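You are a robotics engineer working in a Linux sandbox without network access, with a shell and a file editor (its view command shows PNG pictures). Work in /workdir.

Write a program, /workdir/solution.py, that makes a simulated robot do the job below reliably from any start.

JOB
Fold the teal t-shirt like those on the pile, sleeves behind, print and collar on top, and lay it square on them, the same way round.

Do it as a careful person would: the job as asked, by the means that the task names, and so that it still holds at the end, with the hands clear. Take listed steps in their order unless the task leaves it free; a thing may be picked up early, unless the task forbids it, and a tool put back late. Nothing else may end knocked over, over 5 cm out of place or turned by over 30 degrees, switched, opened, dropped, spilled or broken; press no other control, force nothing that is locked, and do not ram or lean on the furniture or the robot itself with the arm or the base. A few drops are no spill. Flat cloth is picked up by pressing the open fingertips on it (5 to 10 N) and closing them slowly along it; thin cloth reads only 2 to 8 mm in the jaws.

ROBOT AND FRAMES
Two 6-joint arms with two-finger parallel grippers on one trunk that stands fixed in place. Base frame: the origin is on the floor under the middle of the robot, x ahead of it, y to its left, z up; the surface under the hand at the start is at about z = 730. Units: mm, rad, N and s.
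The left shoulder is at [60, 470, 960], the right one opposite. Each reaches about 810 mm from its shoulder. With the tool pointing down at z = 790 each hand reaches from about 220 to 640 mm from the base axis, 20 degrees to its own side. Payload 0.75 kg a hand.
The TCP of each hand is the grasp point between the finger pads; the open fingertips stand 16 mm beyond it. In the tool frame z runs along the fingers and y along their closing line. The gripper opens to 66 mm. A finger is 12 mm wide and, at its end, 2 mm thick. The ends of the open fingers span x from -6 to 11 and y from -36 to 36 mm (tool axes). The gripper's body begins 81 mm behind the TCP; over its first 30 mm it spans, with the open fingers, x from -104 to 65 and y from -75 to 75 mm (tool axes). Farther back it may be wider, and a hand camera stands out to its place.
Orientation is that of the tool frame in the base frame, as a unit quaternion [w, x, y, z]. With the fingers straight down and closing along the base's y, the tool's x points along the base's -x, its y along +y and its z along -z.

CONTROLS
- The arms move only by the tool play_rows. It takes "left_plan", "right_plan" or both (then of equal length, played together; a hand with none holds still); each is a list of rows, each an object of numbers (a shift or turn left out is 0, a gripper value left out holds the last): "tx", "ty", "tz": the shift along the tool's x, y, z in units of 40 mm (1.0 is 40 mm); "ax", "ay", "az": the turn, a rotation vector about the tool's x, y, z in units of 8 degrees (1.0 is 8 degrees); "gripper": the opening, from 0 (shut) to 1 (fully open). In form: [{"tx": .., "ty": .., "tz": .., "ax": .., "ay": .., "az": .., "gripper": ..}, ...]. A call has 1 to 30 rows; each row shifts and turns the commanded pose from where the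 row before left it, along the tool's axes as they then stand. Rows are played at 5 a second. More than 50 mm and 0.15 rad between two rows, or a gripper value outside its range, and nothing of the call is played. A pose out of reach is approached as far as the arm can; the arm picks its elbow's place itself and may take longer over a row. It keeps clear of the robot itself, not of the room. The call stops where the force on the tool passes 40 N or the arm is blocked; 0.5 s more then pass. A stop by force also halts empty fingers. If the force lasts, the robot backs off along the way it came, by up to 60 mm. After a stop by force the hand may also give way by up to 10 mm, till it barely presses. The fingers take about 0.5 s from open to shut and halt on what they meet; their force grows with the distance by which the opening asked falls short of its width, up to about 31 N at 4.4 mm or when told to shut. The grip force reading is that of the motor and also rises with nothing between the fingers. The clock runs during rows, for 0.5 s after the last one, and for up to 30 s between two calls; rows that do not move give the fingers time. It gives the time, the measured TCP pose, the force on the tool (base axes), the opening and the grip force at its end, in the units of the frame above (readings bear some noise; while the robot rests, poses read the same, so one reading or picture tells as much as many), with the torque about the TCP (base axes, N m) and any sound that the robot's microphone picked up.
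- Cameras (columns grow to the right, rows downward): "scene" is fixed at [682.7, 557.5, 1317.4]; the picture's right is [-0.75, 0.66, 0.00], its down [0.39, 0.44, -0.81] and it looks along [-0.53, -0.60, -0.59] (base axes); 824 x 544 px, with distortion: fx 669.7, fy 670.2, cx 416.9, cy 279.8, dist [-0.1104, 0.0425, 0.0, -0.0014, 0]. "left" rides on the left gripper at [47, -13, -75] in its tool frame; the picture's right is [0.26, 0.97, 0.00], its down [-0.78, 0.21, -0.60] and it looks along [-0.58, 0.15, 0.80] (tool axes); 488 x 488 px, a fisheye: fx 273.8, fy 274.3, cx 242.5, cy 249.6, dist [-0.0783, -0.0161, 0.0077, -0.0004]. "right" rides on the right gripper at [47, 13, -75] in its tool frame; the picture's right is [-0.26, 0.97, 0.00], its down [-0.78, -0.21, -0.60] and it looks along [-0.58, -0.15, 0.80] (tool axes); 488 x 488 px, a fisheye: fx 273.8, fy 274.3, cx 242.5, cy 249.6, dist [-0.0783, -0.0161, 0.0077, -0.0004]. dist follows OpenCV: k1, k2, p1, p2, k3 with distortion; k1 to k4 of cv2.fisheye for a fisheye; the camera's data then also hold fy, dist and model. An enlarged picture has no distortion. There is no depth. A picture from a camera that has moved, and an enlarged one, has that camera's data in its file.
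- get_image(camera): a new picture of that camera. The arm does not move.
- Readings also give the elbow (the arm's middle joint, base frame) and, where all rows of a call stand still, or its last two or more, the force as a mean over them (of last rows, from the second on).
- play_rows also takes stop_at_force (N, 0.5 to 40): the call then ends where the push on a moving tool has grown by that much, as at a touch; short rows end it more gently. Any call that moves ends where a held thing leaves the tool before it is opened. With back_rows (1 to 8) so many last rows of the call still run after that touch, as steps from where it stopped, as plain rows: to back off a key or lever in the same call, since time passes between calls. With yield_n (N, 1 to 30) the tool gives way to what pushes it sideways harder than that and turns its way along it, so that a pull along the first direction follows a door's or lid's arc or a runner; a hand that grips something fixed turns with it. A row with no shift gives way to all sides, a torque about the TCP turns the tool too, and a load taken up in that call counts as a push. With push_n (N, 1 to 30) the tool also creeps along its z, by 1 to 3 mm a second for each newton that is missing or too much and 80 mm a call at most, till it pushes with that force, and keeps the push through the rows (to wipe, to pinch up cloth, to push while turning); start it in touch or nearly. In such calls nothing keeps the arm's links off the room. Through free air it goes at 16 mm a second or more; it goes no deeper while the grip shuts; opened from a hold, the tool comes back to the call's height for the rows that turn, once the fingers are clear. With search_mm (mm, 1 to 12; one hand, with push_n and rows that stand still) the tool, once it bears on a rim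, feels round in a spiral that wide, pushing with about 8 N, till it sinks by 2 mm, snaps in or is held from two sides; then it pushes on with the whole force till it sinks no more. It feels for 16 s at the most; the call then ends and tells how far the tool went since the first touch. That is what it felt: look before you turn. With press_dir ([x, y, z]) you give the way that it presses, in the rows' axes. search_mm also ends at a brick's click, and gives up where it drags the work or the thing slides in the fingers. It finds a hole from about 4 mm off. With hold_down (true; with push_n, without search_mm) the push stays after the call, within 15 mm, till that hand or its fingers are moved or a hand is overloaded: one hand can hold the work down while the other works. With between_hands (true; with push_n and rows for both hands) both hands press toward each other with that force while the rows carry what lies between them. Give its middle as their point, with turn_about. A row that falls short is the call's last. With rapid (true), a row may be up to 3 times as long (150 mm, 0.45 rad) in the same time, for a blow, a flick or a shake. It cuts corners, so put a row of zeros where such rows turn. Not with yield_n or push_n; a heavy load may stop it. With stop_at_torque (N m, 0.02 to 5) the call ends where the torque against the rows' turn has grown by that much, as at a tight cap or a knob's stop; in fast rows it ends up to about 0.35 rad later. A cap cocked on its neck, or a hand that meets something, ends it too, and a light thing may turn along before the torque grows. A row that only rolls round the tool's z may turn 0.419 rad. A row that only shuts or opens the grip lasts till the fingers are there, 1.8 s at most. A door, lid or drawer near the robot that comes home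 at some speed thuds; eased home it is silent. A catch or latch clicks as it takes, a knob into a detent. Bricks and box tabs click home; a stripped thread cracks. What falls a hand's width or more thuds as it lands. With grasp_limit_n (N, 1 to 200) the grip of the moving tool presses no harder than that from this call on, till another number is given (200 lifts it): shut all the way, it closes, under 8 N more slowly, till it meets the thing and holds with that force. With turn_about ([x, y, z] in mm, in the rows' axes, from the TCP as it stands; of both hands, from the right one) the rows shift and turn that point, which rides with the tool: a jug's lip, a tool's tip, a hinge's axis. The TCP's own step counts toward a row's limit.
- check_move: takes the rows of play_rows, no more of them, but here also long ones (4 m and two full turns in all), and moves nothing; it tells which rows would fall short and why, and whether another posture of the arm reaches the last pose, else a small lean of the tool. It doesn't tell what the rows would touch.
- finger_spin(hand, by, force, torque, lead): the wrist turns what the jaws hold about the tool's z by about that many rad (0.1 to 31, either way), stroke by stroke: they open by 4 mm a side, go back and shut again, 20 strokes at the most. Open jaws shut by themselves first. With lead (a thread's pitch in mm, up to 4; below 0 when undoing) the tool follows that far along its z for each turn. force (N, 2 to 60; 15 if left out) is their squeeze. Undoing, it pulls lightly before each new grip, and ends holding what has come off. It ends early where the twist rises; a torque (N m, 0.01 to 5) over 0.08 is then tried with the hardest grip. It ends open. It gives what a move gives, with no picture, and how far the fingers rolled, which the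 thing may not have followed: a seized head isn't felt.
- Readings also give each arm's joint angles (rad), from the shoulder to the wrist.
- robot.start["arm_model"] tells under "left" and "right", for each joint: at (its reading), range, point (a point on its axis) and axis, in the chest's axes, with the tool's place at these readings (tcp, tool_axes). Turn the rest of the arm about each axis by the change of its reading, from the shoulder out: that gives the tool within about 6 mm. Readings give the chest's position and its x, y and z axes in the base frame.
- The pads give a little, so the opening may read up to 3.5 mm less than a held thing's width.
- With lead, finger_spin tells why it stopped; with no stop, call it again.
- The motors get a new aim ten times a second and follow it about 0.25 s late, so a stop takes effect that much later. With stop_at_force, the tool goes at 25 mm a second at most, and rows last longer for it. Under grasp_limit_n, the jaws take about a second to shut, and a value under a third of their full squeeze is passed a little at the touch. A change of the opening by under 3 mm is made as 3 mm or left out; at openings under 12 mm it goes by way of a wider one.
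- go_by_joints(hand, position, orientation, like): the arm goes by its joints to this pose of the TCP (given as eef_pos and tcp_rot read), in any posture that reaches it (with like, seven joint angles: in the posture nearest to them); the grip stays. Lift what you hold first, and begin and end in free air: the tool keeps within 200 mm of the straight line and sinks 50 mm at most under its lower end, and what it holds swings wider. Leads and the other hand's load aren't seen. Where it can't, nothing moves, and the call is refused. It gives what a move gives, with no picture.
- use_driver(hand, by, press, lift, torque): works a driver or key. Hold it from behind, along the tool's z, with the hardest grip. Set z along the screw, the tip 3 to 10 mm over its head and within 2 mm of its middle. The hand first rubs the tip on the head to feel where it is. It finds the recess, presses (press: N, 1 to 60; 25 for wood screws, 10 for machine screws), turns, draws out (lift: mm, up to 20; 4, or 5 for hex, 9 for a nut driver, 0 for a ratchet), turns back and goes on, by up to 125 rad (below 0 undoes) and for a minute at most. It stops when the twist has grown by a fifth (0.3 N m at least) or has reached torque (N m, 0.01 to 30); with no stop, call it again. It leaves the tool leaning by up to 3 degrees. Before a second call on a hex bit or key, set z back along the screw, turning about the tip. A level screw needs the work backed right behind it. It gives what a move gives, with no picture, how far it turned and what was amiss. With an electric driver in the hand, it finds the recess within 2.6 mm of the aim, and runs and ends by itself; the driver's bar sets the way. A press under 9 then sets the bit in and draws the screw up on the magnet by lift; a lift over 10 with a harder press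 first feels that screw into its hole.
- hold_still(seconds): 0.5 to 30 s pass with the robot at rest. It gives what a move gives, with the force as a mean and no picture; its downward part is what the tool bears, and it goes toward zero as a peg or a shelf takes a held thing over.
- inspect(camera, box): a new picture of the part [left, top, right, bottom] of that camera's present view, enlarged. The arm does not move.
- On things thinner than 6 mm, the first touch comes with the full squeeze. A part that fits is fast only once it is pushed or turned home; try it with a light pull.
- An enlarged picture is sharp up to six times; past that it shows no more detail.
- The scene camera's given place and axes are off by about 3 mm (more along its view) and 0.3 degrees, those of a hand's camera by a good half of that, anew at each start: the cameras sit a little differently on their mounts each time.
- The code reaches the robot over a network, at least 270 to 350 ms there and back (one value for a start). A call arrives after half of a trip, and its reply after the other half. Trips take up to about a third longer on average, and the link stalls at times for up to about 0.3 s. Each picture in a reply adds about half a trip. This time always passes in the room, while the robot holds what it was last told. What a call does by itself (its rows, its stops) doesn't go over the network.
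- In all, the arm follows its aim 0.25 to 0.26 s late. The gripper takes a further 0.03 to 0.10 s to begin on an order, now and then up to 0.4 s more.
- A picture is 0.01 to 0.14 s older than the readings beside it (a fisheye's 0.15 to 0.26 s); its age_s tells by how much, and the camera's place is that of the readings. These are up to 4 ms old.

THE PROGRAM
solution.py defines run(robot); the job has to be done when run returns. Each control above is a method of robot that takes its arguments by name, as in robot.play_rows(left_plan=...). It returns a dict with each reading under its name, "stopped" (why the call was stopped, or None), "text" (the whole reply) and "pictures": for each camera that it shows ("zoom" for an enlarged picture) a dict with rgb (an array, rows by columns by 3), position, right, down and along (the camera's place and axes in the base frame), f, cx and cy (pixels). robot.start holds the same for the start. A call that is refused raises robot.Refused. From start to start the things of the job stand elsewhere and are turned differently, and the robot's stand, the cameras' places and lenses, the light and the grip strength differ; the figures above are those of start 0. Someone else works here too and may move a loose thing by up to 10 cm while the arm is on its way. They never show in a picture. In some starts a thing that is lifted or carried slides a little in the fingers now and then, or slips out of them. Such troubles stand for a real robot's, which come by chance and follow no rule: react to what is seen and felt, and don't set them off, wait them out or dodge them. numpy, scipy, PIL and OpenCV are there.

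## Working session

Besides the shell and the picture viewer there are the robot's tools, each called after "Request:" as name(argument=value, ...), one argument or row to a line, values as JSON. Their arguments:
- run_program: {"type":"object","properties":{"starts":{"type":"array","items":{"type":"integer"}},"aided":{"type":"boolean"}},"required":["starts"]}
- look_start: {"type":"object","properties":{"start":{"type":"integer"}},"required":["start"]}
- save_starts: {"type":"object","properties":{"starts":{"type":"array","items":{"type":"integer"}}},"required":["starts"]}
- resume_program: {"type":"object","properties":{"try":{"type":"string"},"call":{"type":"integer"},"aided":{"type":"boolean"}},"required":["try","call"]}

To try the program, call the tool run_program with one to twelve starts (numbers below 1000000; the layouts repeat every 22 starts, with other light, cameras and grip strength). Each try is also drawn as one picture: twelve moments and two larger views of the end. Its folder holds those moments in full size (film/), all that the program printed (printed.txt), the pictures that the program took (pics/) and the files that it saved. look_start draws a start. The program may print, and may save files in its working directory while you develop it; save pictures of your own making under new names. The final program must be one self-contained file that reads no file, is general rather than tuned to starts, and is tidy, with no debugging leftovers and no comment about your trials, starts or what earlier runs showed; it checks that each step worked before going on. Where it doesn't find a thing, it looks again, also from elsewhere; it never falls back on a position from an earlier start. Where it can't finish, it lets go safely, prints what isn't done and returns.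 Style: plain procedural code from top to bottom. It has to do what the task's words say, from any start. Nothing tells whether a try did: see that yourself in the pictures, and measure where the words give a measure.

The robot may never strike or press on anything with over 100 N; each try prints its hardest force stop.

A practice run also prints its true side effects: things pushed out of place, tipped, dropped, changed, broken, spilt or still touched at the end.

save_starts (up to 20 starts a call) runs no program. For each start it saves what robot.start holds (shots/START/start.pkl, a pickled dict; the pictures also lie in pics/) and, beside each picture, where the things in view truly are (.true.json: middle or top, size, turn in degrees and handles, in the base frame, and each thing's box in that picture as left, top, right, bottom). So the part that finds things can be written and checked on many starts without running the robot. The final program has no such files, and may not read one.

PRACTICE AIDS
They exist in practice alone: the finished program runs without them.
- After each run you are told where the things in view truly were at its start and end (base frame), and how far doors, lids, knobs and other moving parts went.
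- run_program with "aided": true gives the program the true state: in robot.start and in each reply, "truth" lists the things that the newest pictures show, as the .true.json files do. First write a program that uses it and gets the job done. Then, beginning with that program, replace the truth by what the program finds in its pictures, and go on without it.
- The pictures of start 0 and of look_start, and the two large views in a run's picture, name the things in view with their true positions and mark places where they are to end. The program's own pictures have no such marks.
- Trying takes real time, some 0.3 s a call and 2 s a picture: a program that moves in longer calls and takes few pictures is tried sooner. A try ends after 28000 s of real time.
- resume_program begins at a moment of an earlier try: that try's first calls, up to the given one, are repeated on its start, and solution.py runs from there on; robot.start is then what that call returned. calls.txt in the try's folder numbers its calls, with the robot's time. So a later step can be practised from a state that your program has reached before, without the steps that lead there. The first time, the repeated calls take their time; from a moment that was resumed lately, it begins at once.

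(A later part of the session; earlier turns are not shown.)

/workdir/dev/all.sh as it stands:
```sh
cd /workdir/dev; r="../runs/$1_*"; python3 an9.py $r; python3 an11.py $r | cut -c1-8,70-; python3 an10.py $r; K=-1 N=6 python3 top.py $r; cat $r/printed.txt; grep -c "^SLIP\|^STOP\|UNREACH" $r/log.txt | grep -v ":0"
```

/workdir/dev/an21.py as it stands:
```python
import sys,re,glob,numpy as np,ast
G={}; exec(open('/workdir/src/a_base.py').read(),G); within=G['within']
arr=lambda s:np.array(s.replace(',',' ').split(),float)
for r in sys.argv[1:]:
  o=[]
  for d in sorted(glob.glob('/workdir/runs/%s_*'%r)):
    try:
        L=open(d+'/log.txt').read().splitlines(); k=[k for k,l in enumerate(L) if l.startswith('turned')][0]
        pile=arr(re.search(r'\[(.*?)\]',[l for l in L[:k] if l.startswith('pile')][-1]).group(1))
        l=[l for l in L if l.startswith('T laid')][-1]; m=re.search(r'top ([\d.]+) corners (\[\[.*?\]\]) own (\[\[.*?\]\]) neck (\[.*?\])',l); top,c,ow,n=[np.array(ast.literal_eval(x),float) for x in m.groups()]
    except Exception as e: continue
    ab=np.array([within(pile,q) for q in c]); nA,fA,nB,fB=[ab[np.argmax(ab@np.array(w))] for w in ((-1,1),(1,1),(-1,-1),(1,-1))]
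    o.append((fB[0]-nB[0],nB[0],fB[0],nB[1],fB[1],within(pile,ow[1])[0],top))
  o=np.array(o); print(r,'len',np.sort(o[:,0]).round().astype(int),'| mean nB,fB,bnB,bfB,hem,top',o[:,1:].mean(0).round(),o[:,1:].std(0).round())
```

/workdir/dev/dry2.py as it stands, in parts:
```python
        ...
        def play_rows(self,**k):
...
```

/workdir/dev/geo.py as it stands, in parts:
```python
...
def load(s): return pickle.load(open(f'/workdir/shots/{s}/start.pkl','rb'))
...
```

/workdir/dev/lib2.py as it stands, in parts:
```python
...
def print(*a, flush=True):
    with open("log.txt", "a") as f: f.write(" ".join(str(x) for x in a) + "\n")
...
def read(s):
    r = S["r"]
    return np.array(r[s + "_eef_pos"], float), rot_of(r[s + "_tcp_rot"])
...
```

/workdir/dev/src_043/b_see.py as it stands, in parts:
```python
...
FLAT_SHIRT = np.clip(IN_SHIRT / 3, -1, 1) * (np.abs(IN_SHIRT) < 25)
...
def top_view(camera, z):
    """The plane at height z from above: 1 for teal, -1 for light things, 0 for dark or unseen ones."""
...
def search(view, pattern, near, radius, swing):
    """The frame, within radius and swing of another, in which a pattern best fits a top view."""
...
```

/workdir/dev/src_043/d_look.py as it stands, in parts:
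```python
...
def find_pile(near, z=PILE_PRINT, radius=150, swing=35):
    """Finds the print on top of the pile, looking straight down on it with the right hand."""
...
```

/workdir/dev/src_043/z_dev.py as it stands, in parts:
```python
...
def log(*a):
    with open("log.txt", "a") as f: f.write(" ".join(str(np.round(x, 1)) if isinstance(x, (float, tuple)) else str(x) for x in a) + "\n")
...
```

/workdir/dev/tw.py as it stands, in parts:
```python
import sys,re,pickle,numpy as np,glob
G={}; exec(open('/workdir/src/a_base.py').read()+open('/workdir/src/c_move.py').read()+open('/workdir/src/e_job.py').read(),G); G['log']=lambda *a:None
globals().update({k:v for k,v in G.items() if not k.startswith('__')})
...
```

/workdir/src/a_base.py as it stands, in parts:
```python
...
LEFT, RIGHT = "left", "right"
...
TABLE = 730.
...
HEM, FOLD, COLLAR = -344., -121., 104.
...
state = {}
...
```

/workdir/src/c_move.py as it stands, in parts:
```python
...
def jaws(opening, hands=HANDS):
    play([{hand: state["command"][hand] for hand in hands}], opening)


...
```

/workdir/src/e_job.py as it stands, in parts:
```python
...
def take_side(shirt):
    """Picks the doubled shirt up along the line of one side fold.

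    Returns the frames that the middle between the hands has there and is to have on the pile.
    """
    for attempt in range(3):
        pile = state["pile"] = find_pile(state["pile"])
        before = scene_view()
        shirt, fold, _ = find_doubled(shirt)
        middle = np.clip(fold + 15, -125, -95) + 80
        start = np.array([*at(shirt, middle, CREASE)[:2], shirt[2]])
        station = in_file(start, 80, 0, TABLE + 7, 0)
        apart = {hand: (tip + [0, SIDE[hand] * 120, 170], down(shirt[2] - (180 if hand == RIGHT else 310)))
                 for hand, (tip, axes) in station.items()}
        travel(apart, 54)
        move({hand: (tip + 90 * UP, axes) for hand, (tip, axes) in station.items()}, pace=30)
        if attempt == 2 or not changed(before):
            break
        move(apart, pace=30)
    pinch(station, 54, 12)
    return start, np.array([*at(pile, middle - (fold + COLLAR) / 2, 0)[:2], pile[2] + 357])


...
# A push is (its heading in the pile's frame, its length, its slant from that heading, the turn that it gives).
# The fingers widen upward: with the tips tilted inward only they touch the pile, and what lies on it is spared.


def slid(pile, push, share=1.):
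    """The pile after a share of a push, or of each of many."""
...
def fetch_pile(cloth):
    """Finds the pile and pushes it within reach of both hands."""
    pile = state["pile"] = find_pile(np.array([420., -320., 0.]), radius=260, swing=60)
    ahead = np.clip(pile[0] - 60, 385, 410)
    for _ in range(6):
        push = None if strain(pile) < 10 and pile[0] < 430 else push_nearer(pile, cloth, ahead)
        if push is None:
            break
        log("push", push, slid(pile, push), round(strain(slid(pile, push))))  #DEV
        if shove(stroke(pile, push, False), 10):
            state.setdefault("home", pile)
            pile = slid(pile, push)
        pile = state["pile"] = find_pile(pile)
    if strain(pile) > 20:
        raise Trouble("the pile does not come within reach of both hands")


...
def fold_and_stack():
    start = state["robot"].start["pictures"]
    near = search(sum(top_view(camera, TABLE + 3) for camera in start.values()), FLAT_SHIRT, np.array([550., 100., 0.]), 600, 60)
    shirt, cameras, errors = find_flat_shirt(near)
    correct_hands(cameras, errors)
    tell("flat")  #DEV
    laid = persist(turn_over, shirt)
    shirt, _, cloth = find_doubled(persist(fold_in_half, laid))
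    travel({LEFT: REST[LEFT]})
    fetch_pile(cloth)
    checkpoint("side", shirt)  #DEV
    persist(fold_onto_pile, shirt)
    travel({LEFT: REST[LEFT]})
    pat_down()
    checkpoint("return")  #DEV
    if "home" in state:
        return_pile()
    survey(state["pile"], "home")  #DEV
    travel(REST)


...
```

Request:
run_program(
  starts=[300,301,302,303,304,305,306,307,308,309,310,311],
  aided=true,
)

```text
start 300: the program ran to its end; ended at 333 s after 190 calls; force stops 0; side effects: none; picture: runs/056_start300/film.png
truly, at the start (base frame, mm): teal t-shirt middle [450.0, 186.0, 732.0], its own corners (two of the hem, then the upper outer ends) [[246.0, -14.0, 732.0], [196.0, 315.0, 732.0], [525.0, 453.0, 733.0], [602.0, -46.0, 733.0]], the middle of its top edge [651.0, 217.0, 732.0], 100% lying open; folded teal t-shirt middle [411.0, -331.0, 761.0], turned -69.0 degrees
truly, at the end (base frame, mm): teal t-shirt middle [410.0, -328.0, 783.0], its own corners (two of the hem, then the upper outer ends) [[488.0, -261.0, 773.0], [478.0, -293.0, 773.0], [425.0, -252.0, 773.0], [454.0, -356.0, 782.0]], the middle of its top edge [520.0, -297.0, 773.0], 27% lying open; folded teal t-shirt middle [415.0, -328.0, 761.0], turned -69.0 degrees; folded teal t-shirt middle [426.0, -328.0, 740.0], turned -70.0 degrees

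start 301: the program ran to its end; ended at 340 s after 195 calls; force stops 0; side effects: none; picture: runs/056_start301/film.png
truly, at the start (base frame, mm): teal t-shirt middle [456.0, 175.0, 732.0], its own corners (two of the hem, then the upper outer ends) [[221.0, 14.0, 732.0], [228.0, 347.0, 732.0], [577.0, 425.0, 733.0], [565.0, -80.0, 733.0]], the middle of its top edge [659.0, 170.0, 732.0], 100% lying open; folded teal t-shirt middle [395.0, -294.0, 761.0], turned -100.0 degrees; folded teal t-shirt middle [403.0, -309.0, 740.0], turned -102.0 degrees
truly, at the end (base frame, mm): teal t-shirt middle [386.0, -270.0, 783.0], its own corners (two of the hem, then the upper outer ends) [[480.0, -271.0, 773.0], [464.0, -300.0, 773.0], [440.0, -223.0, 773.0], [395.0, -320.0, 784.0]], the middle of its top edge [498.0, -300.0, 773.0], 28% lying open; folded teal t-shirt middle [401.0, -282.0, 761.0], turned -105.0 degrees; folded teal t-shirt middle [410.0, -288.0, 740.0], turned -108.0 degrees; mixing dish middle [422.0, -700.0, 928.0], turned 0.0 degrees

start 302: the program ran to its end; ended at 328 s after 195 calls; force stops 0; side effects: none; picture: runs/056_start302/film.png
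truly, at the start (base frame, mm): teal t-shirt middle [458.0, 129.0, 732.0], its own corners (two of the hem, then the upper outer ends) [[192.0, 26.0, 732.0], [275.0, 348.0, 732.0], [632.0, 345.0, 733.0], [506.0, -144.0, 733.0]], the middle of its top edge [654.0, 79.0, 732.0], 100% lying open; folded teal t-shirt middle [359.0, -337.0, 761.0], turned -58.0 degrees; folded teal t-shirt middle [371.0, -342.0, 740.0], turned -61.0 degrees
truly, at the end (base frame, mm): teal t-shirt middle [345.0, -351.0, 782.0], its own corners (two of the hem, then the upper outer ends) [[403.0, -269.0, 773.0], [420.0, -311.0, 773.0], [334.0, -294.0, 773.0], [386.0, -366.0, 781.0]], the middle of its top edge [439.0, -284.0, 773.0], 29% lying open; folded teal t-shirt middle [360.0, -340.0, 761.0], turned -54.0 degrees; folded teal t-shirt middle [363.0, -340.0, 740.0], turned -58.0 degrees; mixing dish middle [372.0, -750.0, 928.0], turned 0.0 degrees
truly, parts that move: top sink counter drawer slides from 0 (shut) to 475 (open) mm: 0 at the start, 0 to 0 on the way, 0 at the end; second sink counter drawer slides from 0 (shut) to 475 (open) mm: 0 at the start, 0 to 0 on the way, 0 at the end

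start 303: the program ran to its end; ended at 358 s after 197 calls; force stops 0; side effects: none; picture: runs/056_start303/film.png
truly, at the start (base frame, mm): teal t-shirt middle [521.0, 149.0, 732.0], its own corners (two of the hem, then the upper outer ends) [[273.0, 8.0, 732.0], [308.0, 339.0, 732.0], [662.0, 388.0, 733.0], [609.0, -114.0, 733.0]], the middle of its top edge [723.0, 128.0, 732.0], 100% lying open; folded teal t-shirt middle [504.0, -320.0, 761.0], turned -89.0 degrees
truly, at the end (base frame, mm): teal t-shirt middle [483.0, -314.0, 782.0], its own corners (two of the hem, then the upper outer ends) [[579.0, -284.0, 773.0], [578.0, -314.0, 773.0], [520.0, -256.0, 773.0], [506.0, -349.0, 781.0]], the middle of its top edge [593.0, -321.0, 780.0], 27% lying open; folded teal t-shirt middle [496.0, -318.0, 761.0], turned -88.0 degrees; folded teal t-shirt middle [500.0, -320.0, 740.0], turned -89.0 degrees; mixing dish middle [422.0, -700.0, 928.0], turned 0.0 degrees
truly, parts that move: spray bottle trigger turns from 0 (shut) to 20 (open) degrees: -0 at the start, -0 to -0 on the way, -0 at the end; top sink counter drawer slides from 0 (shut) to 475 (open) mm: 0 at the start, 0 to 0 on the way, 0 at the end; second sink counter drawer slides from 0 (shut) to 475 (open) mm: 0 at the start, 0 to 0 on the way, 0 at the end

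start 304: the program ran to its end; ended at 310 s after 173 calls; force stops 0; side effects: none; picture: runs/056_start304/film.png
truly, at the start (base frame, mm): teal t-shirt middle [481.0, 158.0, 732.0], its own corners (two of the hem, then the upper outer ends) [[254.0, -14.0, 732.0], [245.0, 319.0, 732.0], [589.0, 413.0, 733.0], [603.0, -91.0, 733.0]], the middle of its top edge [684.0, 163.0, 732.0], 100% lying open; folded teal t-shirt middle [417.0, -379.0, 761.0], turned -78.0 degrees
truly, at the end (base frame, mm): teal t-shirt middle [394.0, -384.0, 784.0], its own corners (two of the hem, then the upper outer ends) [[476.0, -311.0, 773.0], [459.0, -344.0, 776.0], [420.0, -300.0, 773.0], [428.0, -411.0, 783.0]], the middle of its top edge [504.0, -378.0, 774.0], 26% lying open; folded teal t-shirt middle [408.0, -391.0, 761.0], turned -81.0 degrees; folded teal t-shirt middle [419.0, -387.0, 740.0], turned -80.0 degrees; mixing dish middle [372.0, -750.0, 928.0], turned 0.0 degrees
truly, parts that move: top sink counter drawer slides from 0 (shut) to 475 (open) mm: 0 at the start, 0 to 0 on the way, 0 at the end; second sink counter drawer slides from 0 (shut) to 475 (open) mm: 0 at the start, 0 to 0 on the way, 0 at the end

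start 305: the program ran to its end; ended at 351 s after 195 calls; force stops 0; side effects: none; picture: runs/056_start305/film.png
truly, at the start (base frame, mm): teal t-shirt middle [472.0, 106.0, 732.0], its own corners (two of the hem, then the upper outer ends) [[262.0, -87.0, 732.0], [223.0, 244.0, 732.0], [557.0, 370.0, 733.0], [616.0, -132.0, 733.0]], the middle of its top edge [673.0, 129.0, 732.0], 100% lying open; folded teal t-shirt middle [434.0, -321.0, 761.0], turned -74.0 degrees; folded teal t-shirt middle [447.0, -320.0, 740.0], turned -76.0 degrees
truly, at the end (base frame, mm): teal t-shirt middle [411.0, -325.0, 783.0], its own corners (two of the hem, then the upper outer ends) [[487.0, -256.0, 773.0], [492.0, -304.0, 773.0], [429.0, -259.0, 773.0], [444.0, -347.0, 781.0]], the middle of its top edge [520.0, -295.0, 773.0], 28% lying open; folded teal t-shirt middle [421.0, -325.0, 761.0], turned -76.0 degrees; folded teal t-shirt middle [434.0, -322.0, 740.0], turned -77.0 degrees; mixing dish middle [372.0, -750.0, 928.0], turned 0.0 degrees
truly, parts that move: top sink counter drawer slides from 0 (shut) to 475 (open) mm: 0 at the start, 0 to 0 on the way, 0 at the end; second sink counter drawer slides from 0 (shut) to 475 (open) mm: 0 at the start, 0 to 0 on the way, 0 at the end

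start 306: the program ran to its end; ended at 313 s after 180 calls; force stops 0; side effects: none; picture: runs/056_start306/film.png
truly, at the start (base frame, mm): teal t-shirt middle [438.0, 57.0, 732.0], its own corners (two of the hem, then the upper outer ends) [[207.0, -111.0, 732.0], [206.0, 222.0, 732.0], [552.0, 310.0, 733.0], [553.0, -194.0, 733.0]], the middle of its top edge [641.0, 58.0, 732.0], 100% lying open; folded teal t-shirt middle [347.0, -303.0, 761.0], turned -74.0 degrees; folded teal t-shirt middle [360.0, -302.0, 740.0], turned -77.0 degrees
truly, at the end (base frame, mm): teal t-shirt middle [346.0, -293.0, 782.0], its own corners (two of the hem, then the upper outer ends) [[450.0, -237.0, 773.0], [426.0, -277.0, 773.0], [369.0, -228.0, 773.0], [367.0, -331.0, 782.0]], the middle of its top edge [459.0, -287.0, 774.0], 28% lying open; folded teal t-shirt middle [360.0, -297.0, 761.0], turned -83.0 degrees; folded teal t-shirt middle [374.0, -294.0, 740.0], turned -84.0 degrees; mixing dish middle [372.0, -750.0, 928.0], turned 0.0 degrees

start 307: the program ran to its end; ended at 366 s after 199 calls; force stops 0; side effects: none; picture: runs/056_start307/film.png
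truly, at the start (base frame, mm): teal t-shirt middle [498.0, 131.0, 732.0], its own corners (two of the hem, then the upper outer ends) [[273.0, -43.0, 732.0], [261.0, 290.0, 732.0], [604.0, 387.0, 733.0], [622.0, -117.0, 733.0]], the middle of its top edge [701.0, 138.0, 732.0], 100% lying open
truly, at the end (base frame, mm): teal t-shirt middle [512.0, -356.0, 783.0], its own corners (two of the hem, then the upper outer ends) [[622.0, -303.0, 775.0], [567.0, -326.0, 775.0], [547.0, -290.0, 773.0], [539.0, -397.0, 781.0]], the middle of its top edge [628.0, -374.0, 773.0], 28% lying open; folded teal t-shirt middle [527.0, -357.0, 761.0], turned -92.0 degrees; folded teal t-shirt middle [531.0, -356.0, 740.0], turned -89.0 degrees

start 308: the program ran to its end; ended at 362 s after 205 calls; force stops 0; side effects: none; picture: runs/056_start308/film.png
truly, at the start (base frame, mm): teal t-shirt middle [442.0, 136.0, 732.0], its own corners (two of the hem, then the upper outer ends) [[184.0, 13.0, 732.0], [244.0, 341.0, 732.0], [600.0, 364.0, 733.0], [510.0, -133.0, 733.0]], the middle of its top edge [642.0, 100.0, 732.0], 100% lying open; folded teal t-shirt middle [444.0, -310.0, 761.0], turned -88.0 degrees; folded teal t-shirt middle [455.0, -317.0, 740.0], turned -91.0 degrees
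truly, at the end (base frame, mm): teal t-shirt middle [433.0, -325.0, 782.0], its own corners (two of the hem, then the upper outer ends) [[536.0, -276.0, 773.0], [499.0, -308.0, 773.0], [459.0, -270.0, 773.0], [450.0, -361.0, 784.0]], the middle of its top edge [548.0, -319.0, 776.0], 28% lying open; folded teal t-shirt middle [455.0, -318.0, 761.0], turned -85.0 degrees; folded teal t-shirt middle [462.0, -316.0, 740.0], turned -86.0 degrees; mixing dish middle [372.0, -750.0, 928.0], turned 0.0 degrees
truly, parts that move: top sink counter drawer slides from 0 (shut) to 475 (open) mm: 0 at the start, 0 to 0 on the way, 0 at the end; second sink counter drawer slides from 0 (shut) to 475 (open) mm: 0 at the start, 0 to 0 on the way, 0 at the end

start 309: the program ran to its end; ended at 357 s after 206 calls; force stops 0; side effects: none; picture: runs/056_start309/film.png
truly, at the start (base frame, mm): teal t-shirt middle [442.0, 139.0, 732.0], its own corners (two of the hem, then the upper outer ends) [[248.0, -70.0, 732.0], [182.0, 257.0, 732.0], [504.0, 409.0, 733.0], [604.0, -85.0, 733.0]], the middle of its top edge [641.0, 179.0, 732.0], 100% lying open; folded teal t-shirt middle [386.0, -346.0, 761.0], turned -75.0 degrees; folded teal t-shirt middle [400.0, -345.0, 740.0], turned -78.0 degrees
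truly, at the end (base frame, mm): teal t-shirt middle [383.0, -345.0, 782.0], its own corners (two of the hem, then the upper outer ends) [[466.0, -256.0, 781.0], [454.0, -318.0, 773.0], [410.0, -277.0, 773.0], [424.0, -379.0, 781.0]], the middle of its top edge [493.0, -321.0, 773.0], 28% lying open; folded teal t-shirt middle [391.0, -341.0, 761.0], turned -77.0 degrees; folded teal t-shirt middle [404.0, -336.0, 740.0], turned -78.0 degrees; mixing dish middle [372.0, -750.0, 928.0], turned 0.0 degrees
truly, parts that move: top sink counter drawer slides from 0 (shut) to 475 (open) mm: 0 at the start, 0 to 0 on the way, 0 at the end; second sink counter drawer slides from 0 (shut) to 475 (open) mm: 0 at the start, 0 to 0 on the way, 0 at the end

start 310: the program ran to its end; ended at 300 s after 180 calls; force stops 0; side effects: none; picture: runs/056_start310/film.png
truly, at the start (base frame, mm): teal t-shirt middle [415.0, 166.0, 732.0], its own corners (two of the hem, then the upper outer ends) [[188.0, -7.0, 732.0], [179.0, 326.0, 732.0], [523.0, 422.0, 733.0], [537.0, -83.0, 733.0]], the middle of its top edge [618.0, 172.0, 732.0], 100% lying open; folded teal t-shirt middle [310.0, -302.0, 761.0], turned -85.0 degrees; folded teal t-shirt middle [324.0, -307.0, 740.0], turned -88.0 degrees
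truly, at the end (base frame, mm): teal t-shirt middle [315.0, -303.0, 782.0], its own corners (two of the hem, then the upper outer ends) [[425.0, -259.0, 773.0], [392.0, -301.0, 773.0], [335.0, -243.0, 773.0], [344.0, -341.0, 781.0]], the middle of its top edge [427.0, -319.0, 775.0], 28% lying open; folded teal t-shirt middle [330.0, -303.0, 761.0], turned -93.0 degrees; folded teal t-shirt middle [342.0, -309.0, 740.0], turned -94.0 degrees

start 311: the program ran to its end; ended at 395 s after 217 calls; force stops 0; side effects: none; picture: runs/056_start311/film.png
truly, at the start (base frame, mm): teal t-shirt middle [459.0, 137.0, 732.0], its own corners (two of the hem, then the upper outer ends) [[206.0, 5.0, 732.0], [254.0, 335.0, 732.0], [609.0, 371.0, 733.0], [537.0, -129.0, 733.0]], the middle of its top edge [660.0, 108.0, 732.0], 100% lying open; folded teal t-shirt middle [484.0, -367.0, 761.0], turned -97.0 degrees; folded teal t-shirt middle [493.0, -382.0, 740.0], turned -100.0 degrees
truly, at the end (base frame, mm): teal t-shirt middle [464.0, -361.0, 781.0], its own corners (two of the hem, then the upper outer ends) [[550.0, -344.0, 773.0], [543.0, -373.0, 773.0], [516.0, -315.0, 773.0], [493.0, -400.0, 781.0]], the middle of its top edge [581.0, -379.0, 773.0], 29% lying open; folded teal t-shirt middle [478.0, -361.0, 761.0], turned -98.0 degrees; folded teal t-shirt middle [481.0, -363.0, 740.0], turned -97.0 degrees; mixing dish middle [372.0, -750.0, 928.0], turned 0.0 degrees
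truly, parts that move: spray bottle trigger turns from 0 (shut) to 20 (open) degrees: -0 at the start, -0 to -0 on the way, -0 at the end; top sink counter drawer slides from 0 (shut) to 475 (open) mm: 0 at the start, 0 to 0 on the way, 0 at the end
```

```bash
cd /workdir; bash dev/all.sh 056 2>&1 | cut -c1-200; python3 dev/an21.py 056
```

```text
056_300  | a  -98 101 b  -95  96 neck 108  -8 low  11 -22 | a  -98 108 b  -90  95 neck 109  -9 low  10  -4 z800 773.0 -90:23 -90:26
056_301  | a -120  94 b  -85  98 neck  99   6 low  12 -22 | a -127  96 b  -83  95 neck  98   8 low  10  -3 z802 773.0 -90:20 -90:17
056_302  | a -117  94 b  -92  96 neck  99  -2 low   8 -23 | a -119  94 b  -93  93 neck  97  -1 low   2  -2 z803 773.0 -90:26 180:-26
056_303  | a -118  93 b  -93  92 neck  97  -3 low  22 -24 | a -119  94 b  -95  89 neck  97  -6 low   4  -2 z806 773.0 -90:20 0:8 -90:26
056_304  | a -119 110 b  -77  97 neck  96  -1 low  11 -26 | a -120 112 b  -81  96 neck  97  -2 low  11   2 z800 773.0 -90:20 -90:26
056_305  | a -113 102 b  -83  98 neck 102   6 low  11 -23 | a -117 105 b  -87  96 neck 103   5 low  13  -0 z801 773.0 -90:14 -90:26
056_306  | a -120  96 b  -91  96 neck  98  -2 low   9 -22 | a -119  95 b  -90  91 neck  99  -2 low  14   1 z802 773.0 -90:20
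056_307  | a -126  94 b  -90  90 neck 101 -10 low  21 -25 | a -126  96 b  -93  87 neck 102 -13 low   4   1 z806 773.0 -90:23 -90:26 0:5
056_308  | a -124  88 b  -94  86 neck  92  -3 low  17 -21 | a -125  88 b  -99  89 neck  93  -9 low   7   1 z807 773.0 -90:26 -90:26 0:5
056_309  | a -117 105 b  -93  90 neck 104  -3 low  12 -23 | a -117 105 b  -94  89 neck 104  -3 low  14   2 z801 773.0 -90:23 -90:26
056_310  | a -118  95 b  -92  90 neck  98 -11 low   8 -24 | a -119  96 b  -92  90 neck  98 -11 low  12  -5 z801 773.0 -90:20
056_311  | a -125 103 b  -89 103 neck 103   2 low  22 -21 | a -118 104 b  -94  92 neck 105  -3 low   3  -2 z800 773.0 -90:14 -90:26 0:11
run     ck | w     | hands L  R        | laid nearA farA nearB farB hemA hemB slvB neck | pat nearB farB | print
056_300 93   82   64   69 |  -72  -91 |  -97   90   90   96  -98  -80  101  -95 |   92   38   71   11   37   68  108   -8 |   10  -12    0
056_301 97   79   58   71 |  -67  -81 | -120   98   90   93 -113  -72   94  -85 |   75   30   66   -0   23   69   99    6 |   -3    0    1
056_302 89   83   66   71 |  -79  -85 | -110   96   89   93 -117  -86   94  -92 |   81   33   68  -11   11   55   99   -2 |    6   -4    0
056_303 97   82   61   72 |  -60  -84 | -113   85   86   92 -118  -68   93  -93 |   85   34   82    4   26   63   97   -3 |   -9   -4   -2
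056_304 85   87   62   80 |  -69  -65 | -119   82   83   97 -110  -77  110  -70 |   80   69   58   39   27   89   96   -1 |    2   -6    5
056_305 89   84   66   76 |  -78  -78 | -113   87   81   98 -102  -83  102  -82 |   81   52   73    5   25   63  102    6 |    3   -3    4
056_306 93   79   68   71 |  -72  -84 | -103   96   96   88 -120  -74   93  -91 |   96   49   67   13   16   67   98   -2 |    1   -8   -1
056_307 93   82   66   72 |  -70  -76 | -103   90   94   88 -126  -77   94  -90 |   92   64   39   36   17   71  101  -10 |    1   -9   -2
056_308 88   83   61   68 |  -83  -91 | -119   85   84   86 -124  -89   88  -94 |   83   40   44   10    8   52   92   -3 |  -14   -8    1
056_309 81   76   70   64 |  -73  -86 | -109   86   99   90 -117  -79  105  -93 |   93   68   68   11   33   60  104   -3 |   11  -16    2
056_310 87   80   68   70 |  -81  -89 | -103   90   94   89 -118  -85   95  -92 |   92   50   62    5    2   61   98  -11 |    1  -14   -2
056_311 92   84   61   78 |  -79  -87 | -125   90   80  103 -111  -89  103  -88 |   69   34   65    3   29   57  103    2 |    6   -3    3
mean       82   64   72  -74  -83 -111   90   89   93 -115  -80   98  -89   85   47   63   11   21   65  100   -2    1   -7    1
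sd          3    3    4    6    7    8    5    6    5    8    6    6    7    8   13   12   14   10    9    4    5    7    5    2
056_300  est err   -4   -0    0 | off    4    3    0 |    2    5    1 |
056_301  est err   -7   -4    3 | off    6   12   -5 |    7   21   -6 |
056_302  est err   -3   -4    2 | off    1   -3    4 |   -8    2    3 |
056_303  est err   -8    1   -0 | off   -8    2    1 |  -15    8    3 |
056_304  est err   -3   -9    3 | off   -9  -12   -3 |  -11   -9    1 |
056_305  est err   -1   -2    2 | off  -13   -4   -2 |  -13   -2   -1 |
056_306  est err    0   -2    1 | off   13    6   -9 |   14    8   -7 |
056_307  est err   -5   -2    0 | off   -5   -5    5 |  -10   11   11 |
056_308  est err    2   -5   -2 | off   11   -8    3 |    7    1    5 |
056_309  est err    3   -6   -1 | off    5    5   -2 |    4    9    0 |
056_310  est err   -1   -2    0 | off   20   -1   -8 |   18   -2   -6 |
056_311  est err   -4    1    1 | off   -6    6   -1 |  -12   19    3 |
056 len [200 204 207 211 211 212 212 213 214 220 221 222] | mean nB,fB,bnB,bfB,hem,top [-113.  100.  -80.  -90.   66.  802.] [ 9.  5.  8.  5. 12.  2.]
```

View /workdir/pics/m.png

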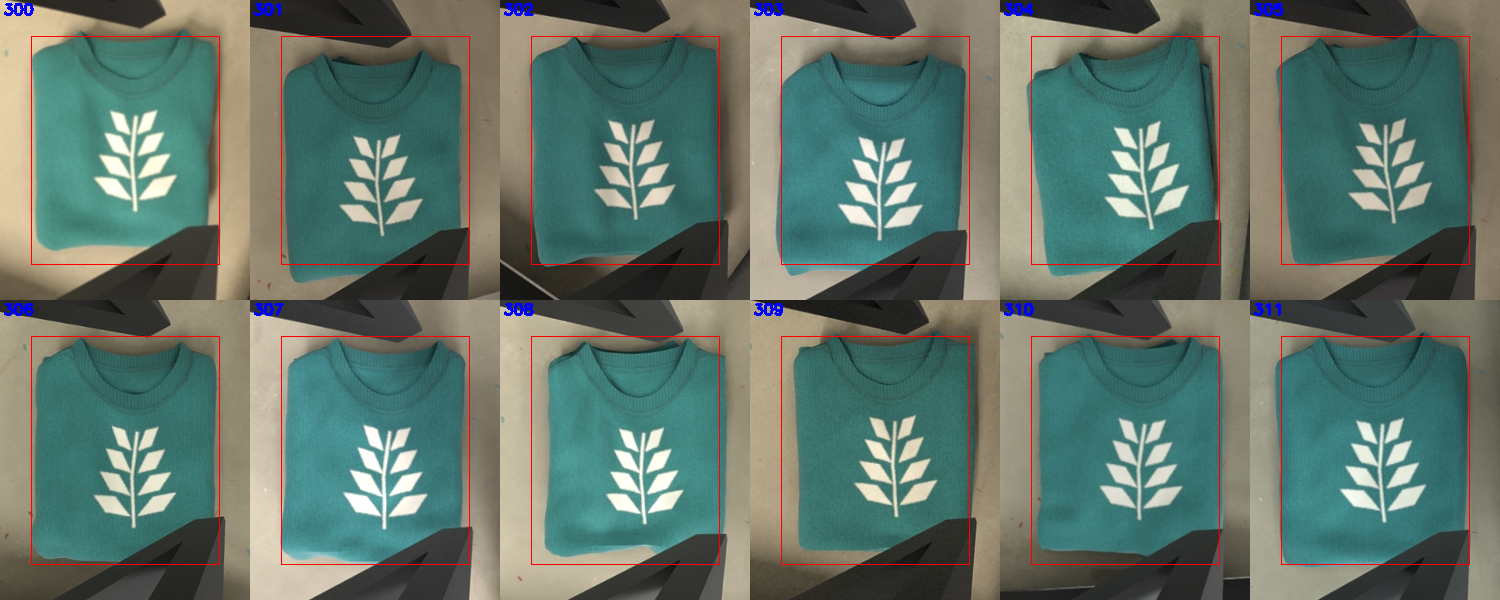

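```bash
cd /workdir; cp -r src dev/src_056; cat src/a_base.py src/b_see.py src/d_look.py src/build.py
```

```text
import re

import cv2
import numpy as np
from scipy.ndimage import map_coordinates
from scipy.optimize import least_squares, minimize
from scipy.spatial.transform import Rotation

# ---------------------------------------------------------------- the robot and the garment

LEFT, RIGHT = "left", "right"
HANDS = (LEFT, RIGHT)
SIDE = {LEFT: 1, RIGHT: -1}
SHOULDER = {LEFT: np.array([60., 470., 960.]), RIGHT: np.array([60., -470., 960.])}
UP = np.array([0., 0., 1.])
TABLE = 730.
PILE_TOP = TABLE + 42
PILE_PRINT, SHIRT_PRINT = TABLE + 37, TABLE + 66
PILE_HALF = {0: 115., 90: 95.}

# A frame is (x, y, yaw in degrees). Its origin is the middle of the folded front panel,
# a runs toward the collar and b to the left of that.
HEM, FOLD, COLLAR = -344., -121., 104.
BODY, CREASE = 167., 98.
HALF_OUTLINE = [(HEM, BODY), (-83, BODY), (-95, 204), (-5, 259), (59, 157), (93, 68), (COLLAR, 52), (94, 34), (90.5, 15)]
LEAVES = [[(-67, 1), (-64, 29), (-45, 42), (-46, 18)], [(-44, 1), (-41, 22), (-22, 35), (-24, 14)],
          [(-22, 2), (-19, 19), (0, 29), (-2, 12)], [(0, 2), (4, 15), (22, 23), (20, 9)]]

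state = {}


class Trouble(Exception):
    """A step did not work and cannot be made good."""


class Slip(Trouble):
    """A hand has lost the shirt that both were carrying."""


def heading(deg):
    return np.array([np.cos(np.radians(deg)), np.sin(np.radians(deg)), 0.])


def wrap(deg):
    return (deg + 180) % 360 - 180


def at(frame, a, b, z=TABLE):
    return np.array([frame[0], frame[1], z]) + a * heading(frame[2]) + b * heading(frame[2] + 90)


def within(frame, point):
    """The a and b of a point."""
    x, y, (cos, sin, _) = point[0] - frame[0], point[1] - frame[1], heading(frame[2])
    return x * cos + y * sin, y * cos - x * sin


def turn(vector):
    return Rotation.from_rotvec(vector).as_matrix()


def turn_between(first, second):
    return Rotation.from_matrix(first.T @ second).as_rotvec()


def down(yaw):
    """Fingers straight down, closing across the direction yaw, the camera behind them."""
    return turn(np.radians(yaw) * UP) @ np.diag([-1., 1., -1.])


def lean(axes, toward, deg):
    """Swings the fingertips toward a direction."""
    return turn(np.radians(deg) * heading(toward - 90)) @ axes


# ---------------------------------------------------------------- seeing

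PIXEL = 2.
CORNER = np.array([40., -660.])
GRID = np.stack(np.meshgrid(np.arange(CORNER[0], 880, PIXEL), np.arange(CORNER[1], 660, PIXEL), indexing="ij"), -1)
OWN = np.stack(np.meshgrid(*[np.arange(-420, 421, PIXEL)] * 2, indexing="ij"), -1)


def depth_in(polygons):
    """How far each point of OWN lies inside the polygons (below 0 outside)."""
    mask = np.zeros((1681, 1681), np.uint8)
    for polygon in polygons:
        cv2.fillPoly(mask, [np.round((np.array(polygon)[:, ::-1] + 420) * 2).astype(np.int32)], 1)
    inside, outside = (cv2.distanceTransform(m, cv2.DIST_L2, 5) for m in (mask, 1 - mask))
    return np.float64(inside - outside)[::4, ::4] / 2


def mirrored(points):
    return [(a, -b) for a, b in reversed(points)]


IN_SHIRT = depth_in([HALF_OUTLINE + mirrored(HALF_OUTLINE)])
IN_PRINT = depth_in(LEAVES + [mirrored(leaf) for leaf in LEAVES])

# Patterns weigh where cloth (above 0) and where print or table (below 0) should show.
FLAT_SHIRT = np.clip(IN_SHIRT / 3, -1, 1) * (np.abs(IN_SHIRT) < 25)
PRINT = np.clip(-IN_PRINT, -1.6, 1) * (IN_PRINT > -9) * (np.abs(OWN[..., 1]) > 3)
HEM_END = FLAT_SHIRT * (OWN[..., 0] < HEM + 75)
SHOULDERS = FLAT_SHIRT * (OWN[..., 0] > 40) * (np.abs(OWN[..., 1]) < 150)
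FLANKS = FLAT_SHIRT * (OWN[..., 0] > -220) * (OWN[..., 0] < -110)


def project(camera, points):
    """The pixels at which a camera sees points; those that it cannot see fall off the picture."""
    x, y, z = np.moveaxis((points - camera["position"]) @ np.array([camera[k] for k in ("right", "down", "along")]).T, -1, 0)
    k = camera["dist"]
    r = np.hypot(x, y) + 1e-9
    angle = np.arctan2(r, z)
    if camera["model"] == "fisheye":
        seen = angle < 1.1
        scale = angle * np.polyval([*k[::-1], 1], angle ** 2) / r
        u, v = x * scale, y * scale
    else:
        seen = angle < 0.8
        x, y = x / np.maximum(z, 1), y / np.maximum(z, 1)
        rr = x * x + y * y
        scale = np.polyval([k[4], k[1], k[0], 1], rr)
        u = x * scale + 2 * k[2] * x * y + k[3] * (rr + 2 * x * x)
        v = y * scale + 2 * k[3] * x * y + k[2] * (rr + 2 * y * y)
    return np.where(seen, camera["f"] * u + camera["cx"], -9), camera["fy"] * v + camera["cy"]


def top_view(camera, z):
    """The plane at height z from above: 1 for teal, -1 for light things, 0 for dark or unseen ones."""
    red, green, blue = np.moveaxis(cv2.GaussianBlur(camera["rgb"].astype(np.float32), (0, 0), 0.8), -1, 0)
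    teal = (np.minimum(green, 1.4 * blue) - red) / (green + red + 12)
    cloth = np.median(green[teal > 0.2]) if (teal > 0.2).any() else 100
    dark = cv2.morphologyEx(np.uint8((teal < 0.12) & (red < 0.68 * cloth)), cv2.MORPH_OPEN, np.ones((4, 4)))
    picture = np.clip((teal - 0.13) / 0.07, -1, 1) * (1 - cv2.dilate(dark, np.ones((5, 5))))
    u, v = project(camera, np.dstack([GRID, np.full(GRID.shape[:2], z)]))
    return cv2.remap(np.float32(picture), np.float32(u), np.float32(v), cv2.INTER_LINEAR)


def sample(view, frame, own):
    """What a top view shows at points given by their a and b."""
    points = frame[:2] + own @ np.array([heading(frame[2]), heading(frame[2] + 90)])[:, :2]
    return map_coordinates(view, np.moveaxis((points - CORNER) / PIXEL, -1, 0), float, order=2, prefilter=False)


def search(view, pattern, near, radius, swing):
    """The frame, within radius and swing of another, in which a pattern best fits a top view."""
    half = int(np.hypot(*OWN[pattern != 0].T).max() / PIXEL) + 1
    middle = OWN.shape[0] // 2
    padded = np.pad(view, half)
    far = np.linalg.norm(GRID - near[:2], axis=-1) > radius
    best = (-np.inf, near)
    for yaw in near[2] + np.arange(-swing, swing + 1, 5):
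        matrix = cv2.getRotationMatrix2D((middle, middle), yaw, 1) + [[0, 0, half - middle]] * 2
        score = cv2.matchTemplate(padded, cv2.warpAffine(np.float32(pattern), matrix, (2 * half + 1,) * 2), cv2.TM_CCORR)
        score[far] = -np.inf
        cell = np.unravel_index(score.argmax(), score.shape)
        if score[cell] > best[0]:
            best = (score[cell], np.array([*GRID[cell], yaw]))
    return best[1]


def refine(view, pattern, frame):
    """Returns the nearest best fit, the share of the pattern that shows and how well that agrees."""
    own, weight = OWN[pattern != 0], pattern[pattern != 0]
    frame = minimize(lambda f: -sample(view, f, own) @ weight, frame, method="Nelder-Mead",
                     options=dict(initial_simplex=frame - 1 + 4 * np.eye(4, 3), xatol=0.1, fatol=1)).x
    shown = sample(view, frame, own)
    seen = np.abs(shown) @ np.abs(weight) + 1e-6
    return frame, seen / np.abs(weight).sum(), shown @ weight / seen


def rim_rays(camera):
    """Rays from a camera to where cloth borders on the table."""
    view = top_view(camera, TABLE + 3)
    cloth = np.uint8(view > 0)
    rim = (cloth > cv2.erode(cloth, np.ones((3, 3)))) & (cv2.erode(view, np.ones((5, 5))) < -0.6)
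    rim &= cv2.dilate(view, np.ones((5, 5))) > 0.6
    rim &= cv2.dilate(cv2.erode(np.uint8(view == 0), np.ones((2, 2))), np.ones((7, 7))) == 0
    points = np.c_[GRID[rim], np.full(rim.sum(), TABLE + 3)]
    rays = points - camera["position"]
    return rays[rays[:, 2] < -0.35 * np.linalg.norm(rays, axis=1)]


def rim_misfit(camera, rays, frame, error):
    """How far those rays miss the flat shirt's outline, if the camera is off by error (a shift and a turn)."""
    eye = camera["position"] + error[:3]
    rays = rays @ turn(error[3:]).T
    rays = rays * ((TABLE + 3 - eye[2]) / np.minimum(rays[:, 2], -1))[:, None]
    own = ((eye + rays)[:, :2] - frame[:2]) @ np.array([heading(frame[2]), heading(frame[2] + 90)])[:, :2].T
    miss = map_coordinates(IN_SHIRT, (own.T + 420) / PIXEL, order=1, mode="nearest") - PIXEL / 2
    return miss / (np.linalg.norm(rays, axis=1) / camera["f"] + 0.7)


def fit_cameras(cameras, frame):
    """Fits the flat shirt's frame and each camera's error together; also returns each camera's misfit."""
    rays = {}
    for name, camera in cameras.items():
        found = rim_rays(camera)
        rays[name] = found[np.abs(rim_misfit(camera, found, frame, np.zeros(6))) < (8 if name == "scene" else 35)]
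    spread = np.array([[3] * 3 + [0.005] * 3 if name == "scene" else [6] * 3 + [0.08] * 3 for name in cameras])

    def misfits(x):
        errors = x[3:].reshape(-1, 6) * spread
        return [rim_misfit(cameras[name], rays[name], frame + x[:3], error) for name, error in zip(cameras, errors)]

    x = np.zeros(3 + spread.size)
    for scale in (5, 1.5, 0.5):
        def residuals(x):
            miss = 0.3 * np.concatenate(misfits(x)) / scale
            return np.r_[scale * np.sign(miss) * np.sqrt(np.log1p(miss ** 2)), x[3:]]
        x = least_squares(residuals, x, max_nfev=40).x
    quality = [np.median(np.abs(miss)) if len(miss) > 150 else np.inf for miss in misfits(x)]
    return frame + x[:3], dict(zip(cameras, x[3:].reshape(-1, 6) * spread)), dict(zip(cameras, quality))


# ---------------------------------------------------------------- finding things

def picture(name):
    """A new picture; that of a hand comes with the camera's true place and axes."""
    reply = state["robot"].get_image(camera=name)
    state["truth"] = {**state.get("truth", {}), name: reply.get("truth", [])}  #DEV
    camera = dict(reply["pictures"][name])
    if name in HANDS:
        tcp, (offset, twist) = reading(name)[0], state["error"][name]
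        camera["position"] = tcp + offset + twist @ (camera["position"] - tcp)
        camera.update({axis: twist @ camera[axis] for axis in ("right", "down", "along")})
    return camera


def scene_view():
    return top_view(picture("scene"), TABLE + 3)


def changed(before):
    """Whether the shirt or the pile has moved since an earlier view of the scene camera."""
    now = scene_view()
    count = [cv2.erode(np.uint8((bare < -0.8) & (cloth > 0.8)), np.ones((4, 4))).sum() for bare, cloth in ((before, now), (now, before))]
    if max(count): log("changed", count)  #DEV
    return min(count) > 80


def look_from(x, y):
    """Pictures of a place on the table from both hands and the scene camera."""
    travel({hand: (np.array([x, y + SIDE[hand] * 170, TABLE + 225]), lean(down(-SIDE[hand] * 90), -SIDE[hand] * 90, -8))
            for hand in HANDS})
    jaws(66)
    return {name: picture(name) for name in (*HANDS, "scene")}


def places_round(point):
    """A place to look from, then others nearby."""
    x, y = np.clip(point[0], 280, 430), np.clip(point[1], -40, 200)
    return [(x, y), (x - 60, y - 60), (x + 40, y + 50)]


def find_flat_shirt(near):
    """Finds the shirt as it lies spread out, and from its known outline the hands' true poses."""
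    for place in places_round(at(near, -120, 0)):
        cameras = look_from(*place)
        view = sum(top_view(camera, TABLE + 3) for camera in cameras.values())
        frame, errors, misfit = fit_cameras(cameras, search(view, FLAT_SHIRT, near, 600, 60))
        log("flat", frame, {k: np.r_[v[:3], np.degrees(v[3:])] for k, v in errors.items() if k in HANDS}, {k: round(v, 2) for k, v in misfit.items()})  #DEV
        if max(misfit[hand] for hand in HANDS) < 2:
            return frame, cameras, errors
    raise Trouble("no shirt is seen lying flat with its hem toward the robot")


def correct_hands(cameras, errors):
    for hand in HANDS:
        tcp, eye, twist = reading(hand)[0], cameras[hand]["position"], turn(errors[hand][3:])
        state["error"][hand] = (eye + errors[hand][:3] + twist @ (tcp - eye) - tcp, twist)
        state["aim"][hand] = pose_of(hand)


def find_hem(near):
    for place in places_round(at(near, HEM + 20, 0)):
        view = sum(top_view(camera, TABLE + 3) for camera in look_from(*place).values()) / 2
        frame, seen, fit = refine(view, HEM_END, search(view, HEM_END, near, 140, 25))
        log("hem", at(frame, HEM, -BODY), at(frame, HEM, BODY), round(seen, 2), round(fit, 2))  #DEV
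        if seen > 0.45 and fit > 0.85:
            return frame
    raise Trouble("the shirt's hem does not show")


def locate(views, pattern, near, radius, swing):
    """The frame of a print as the top views agree on it, or None."""
    found = []
    for name, view in views.items():
        frame, seen, fit = refine(view, PRINT, search(view, PRINT, near, radius, swing))
        log("  print", name, frame, round(seen, 2), round(fit, 2))  #DEV
        if seen > 0.5 and fit > 0.5:
            found.append((refine(view, pattern, frame)[0], seen * fit ** 2 * (0.3 if name == "scene" else 1)))
    if not found:
        return None
    best = max(found, key=lambda item: item[1])[0]
    frames, weights = zip(*[item for item in found if (np.abs(item[0] - best) < [20, 20, 12]).all()])
    return np.average(frames, axis=0, weights=weights)


def find_front(near, z, pattern):
    """Finds the shirt as it lies print up; also returns the top views."""
    for place in places_round(at(near, -40, 0)):
        views = {name: top_view(camera, z) for name, camera in look_from(*place).items()}
        frame = locate(views, pattern, near, 170, 35)
        log("front", frame)  #DEV
        if frame is not None:
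            return frame, views
    raise Trouble("the shirt's print does not show")


def edge(view, frame, start, way, longest):
    """How far the cloth reaches from a point (a, b) along a way; None if the view does not tell."""
    runs = np.arange(0, longest, 1.)
    lines = [np.array(start) + side * np.array(way[::-1]) + np.outer(runs, way) for side in (-8, 0, 8)]
    shown = sample(view, frame, np.array(lines)).mean(0)
    table = np.flatnonzero(shown < -0.2)
    return runs[table[0]] - 1 if len(table) and shown[max(table[0] - 8, 0)] > 0.2 else None


def find_pile(near, z=PILE_PRINT, radius=150, swing=35):
    """Finds the print on top of the pile, looking straight down on it with the right hand."""
    for dx, dy in ((0, 0), (-70, 50), (50, -40), (0, 0)):
        tip = np.array([np.clip(near[0] + dx - 20, 280, 520), max(near[1] + dy + 10, -380), z + 195])
        travel({RIGHT: (tip, lean(down(90), 90, -10))})
        jaws(66, [RIGHT])
        frame = locate({name: top_view(picture(name), z) for name in (RIGHT, "scene")}, PRINT, near, radius, swing)
        log("pile", frame, pile_truth())  #DEV
        if frame is not None:
            if np.linalg.norm(frame[:2] - tip[:2]) < 120:
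                return frame
            near = frame
    raise Trouble("the top of the pile does not show")

import sys,re
src="".join(open('/workdir/src/%s.py'%n).read() for n in ('a_base','b_see','c_move','d_look','e_job'))
if len(sys.argv)>1 and sys.argv[1]=='final':
    src="".join(l for l in src.splitlines(True) if not l.rstrip().endswith('#DEV'))
else:
    src+=open('/workdir/src/z_dev.py').read()
    for n in sys.argv[1:]: src+=open('/workdir/src/%s.py'%n).read()
open('/workdir/solution.py','w').write(src)
```

```bash
cd /workdir/src; python3 - <<'E'
s=open('a_base.py').read()
doc='''"""Folds the t-shirt and lays it square on the pile.

1. Find the spread shirt; its outline also shows how far the hands' readings are off.
2. Hang it by its hem and lay it out again, print up.
3. Hang it by its middle and lay it down doubled, the hem behind the collar.
4. Slide the pile to where both hands reach it.
5. Hang the doubled shirt by one side fold and lay it on the pile to and fro, which puts both sleeves behind.
6. Pat it flat and slide the pile back to its place.

Lengths are in mm and angles in degrees, unless a name says otherwise.
"""
'''
open('a_base.py','w').write(doc+s)
s=open('e_job.py').read()
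s=s.replace('''    Returns the frames that the middle between the hands has there and is to have on the pile.
''','''    Returns the frames that the middle between the hands has there and is to have on the pile;
    the latter allows for the cloth trailing a little toward its fold as it is laid.
''')
s=s.replace("middle - (fold + COLLAR) / 2, 0)","middle - (fold + COLLAR) / 2 + 4, 0)")
s=s.replace('''    pile = state["pile"] = find_pile(np.array([420., -320., 0.]), radius=260, swing=60)
''','''    right_of_table = np.array([420., -320., 0.])
    pile = state["pile"] = find_pile(right_of_table, radius=260, swing=60)
''')
s=s.replace('''    near = search(sum(top_view(camera, TABLE + 3) for camera in start.values()), FLAT_SHIRT, np.array([550., 100., 0.]), 600, 60)
''','''    view, middle_of_table = sum(top_view(camera, TABLE + 3) for camera in start.values()), np.array([550., 100., 0.])
    near = search(view, FLAT_SHIRT, middle_of_table, 600, 60)
''')
s=s.replace("# The fingers widen upward: with the tips tilted inward only they touch the pile, and what lies on it is spared.\n\n\n","# The fingers widen upward: with the tips tilted inward only they touch the pile, and what lies on it is spared.\n\n")
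open('e_job.py','w').write(s)
E
cat > z_slip.py <<'E'

import sys
CASES = {186: ("turn_over", 1, LEFT), 175: ("turn_over", 3, RIGHT), 129: ("fold_in_half", 1, RIGHT), 149: ("fold_in_half", 3, LEFT), 158: ("swing_round", 1, LEFT), 106: ("swing_round", 3, RIGHT)}
_move = move
def move(*stations, pace=20, opening=None):
    y = [a for a in state["robot"].start["truth"] if a["name"] == "teal t-shirt"][0]["centre"][1]
    who, n, hand = CASES[min(CASES, key=lambda k: abs(k - y))]
    if sys._getframe(1).f_code.co_name != who or state.get("injected"): return _move(*stations, pace=pace, opening=opening)
    state["injected"] = True; _move(*stations[:n], pace=pace, opening=opening); log("INJECT", who, n, hand)
    state["robot"].play_rows(**{hand + "_plan": [{"gripper": 0.5}, {}, {}, {}]}); jaws(0); jaws(0)
    log("still held"); _move(*stations[n - 1:], pace=pace, opening=opening)
E
python3 build.py z_slip; cd ..; python3 -c "
import pickle,glob
f=sorted(glob.glob('shots/*/start.pkl'))[0]; print(pickle.load(open(f,'rb')).keys())"; grep -n "start\[\"truth\"\]\|start.get(\"truth" src/*.py dev/*.py 2>/dev/null | cut -c1-160 | head -3
```

```text
dict_keys(['stopped', 'text', 't', 'left_eef_pos', 'left_tcp_rot', 'left_ft_force', 'left_torque', 'left_gripper_width', 'left_grip_force', 'left_joint angles', 'left_elbow', 'right_eef_pos', 'right_tcp_rot', 'right_ft_force', 'right_torque', 'right_gripper_width', 'right_grip_force', 'right_joint angles', 'right_elbow', 'chest position', 'chest axes', 'pictures', 'arm_model'])
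src/z_slip.py:6:    y = [a for a in state["robot"].start["truth"] if a["name"] == "teal t-shirt"][0]["centre"][1]
dev/e1.py:4:    print(robot.start.keys()); print(robot.start.get("truth"))
dev/e10.py:90:    F = shirt_frame(robot.start["truth"]); k = layout(F)
```

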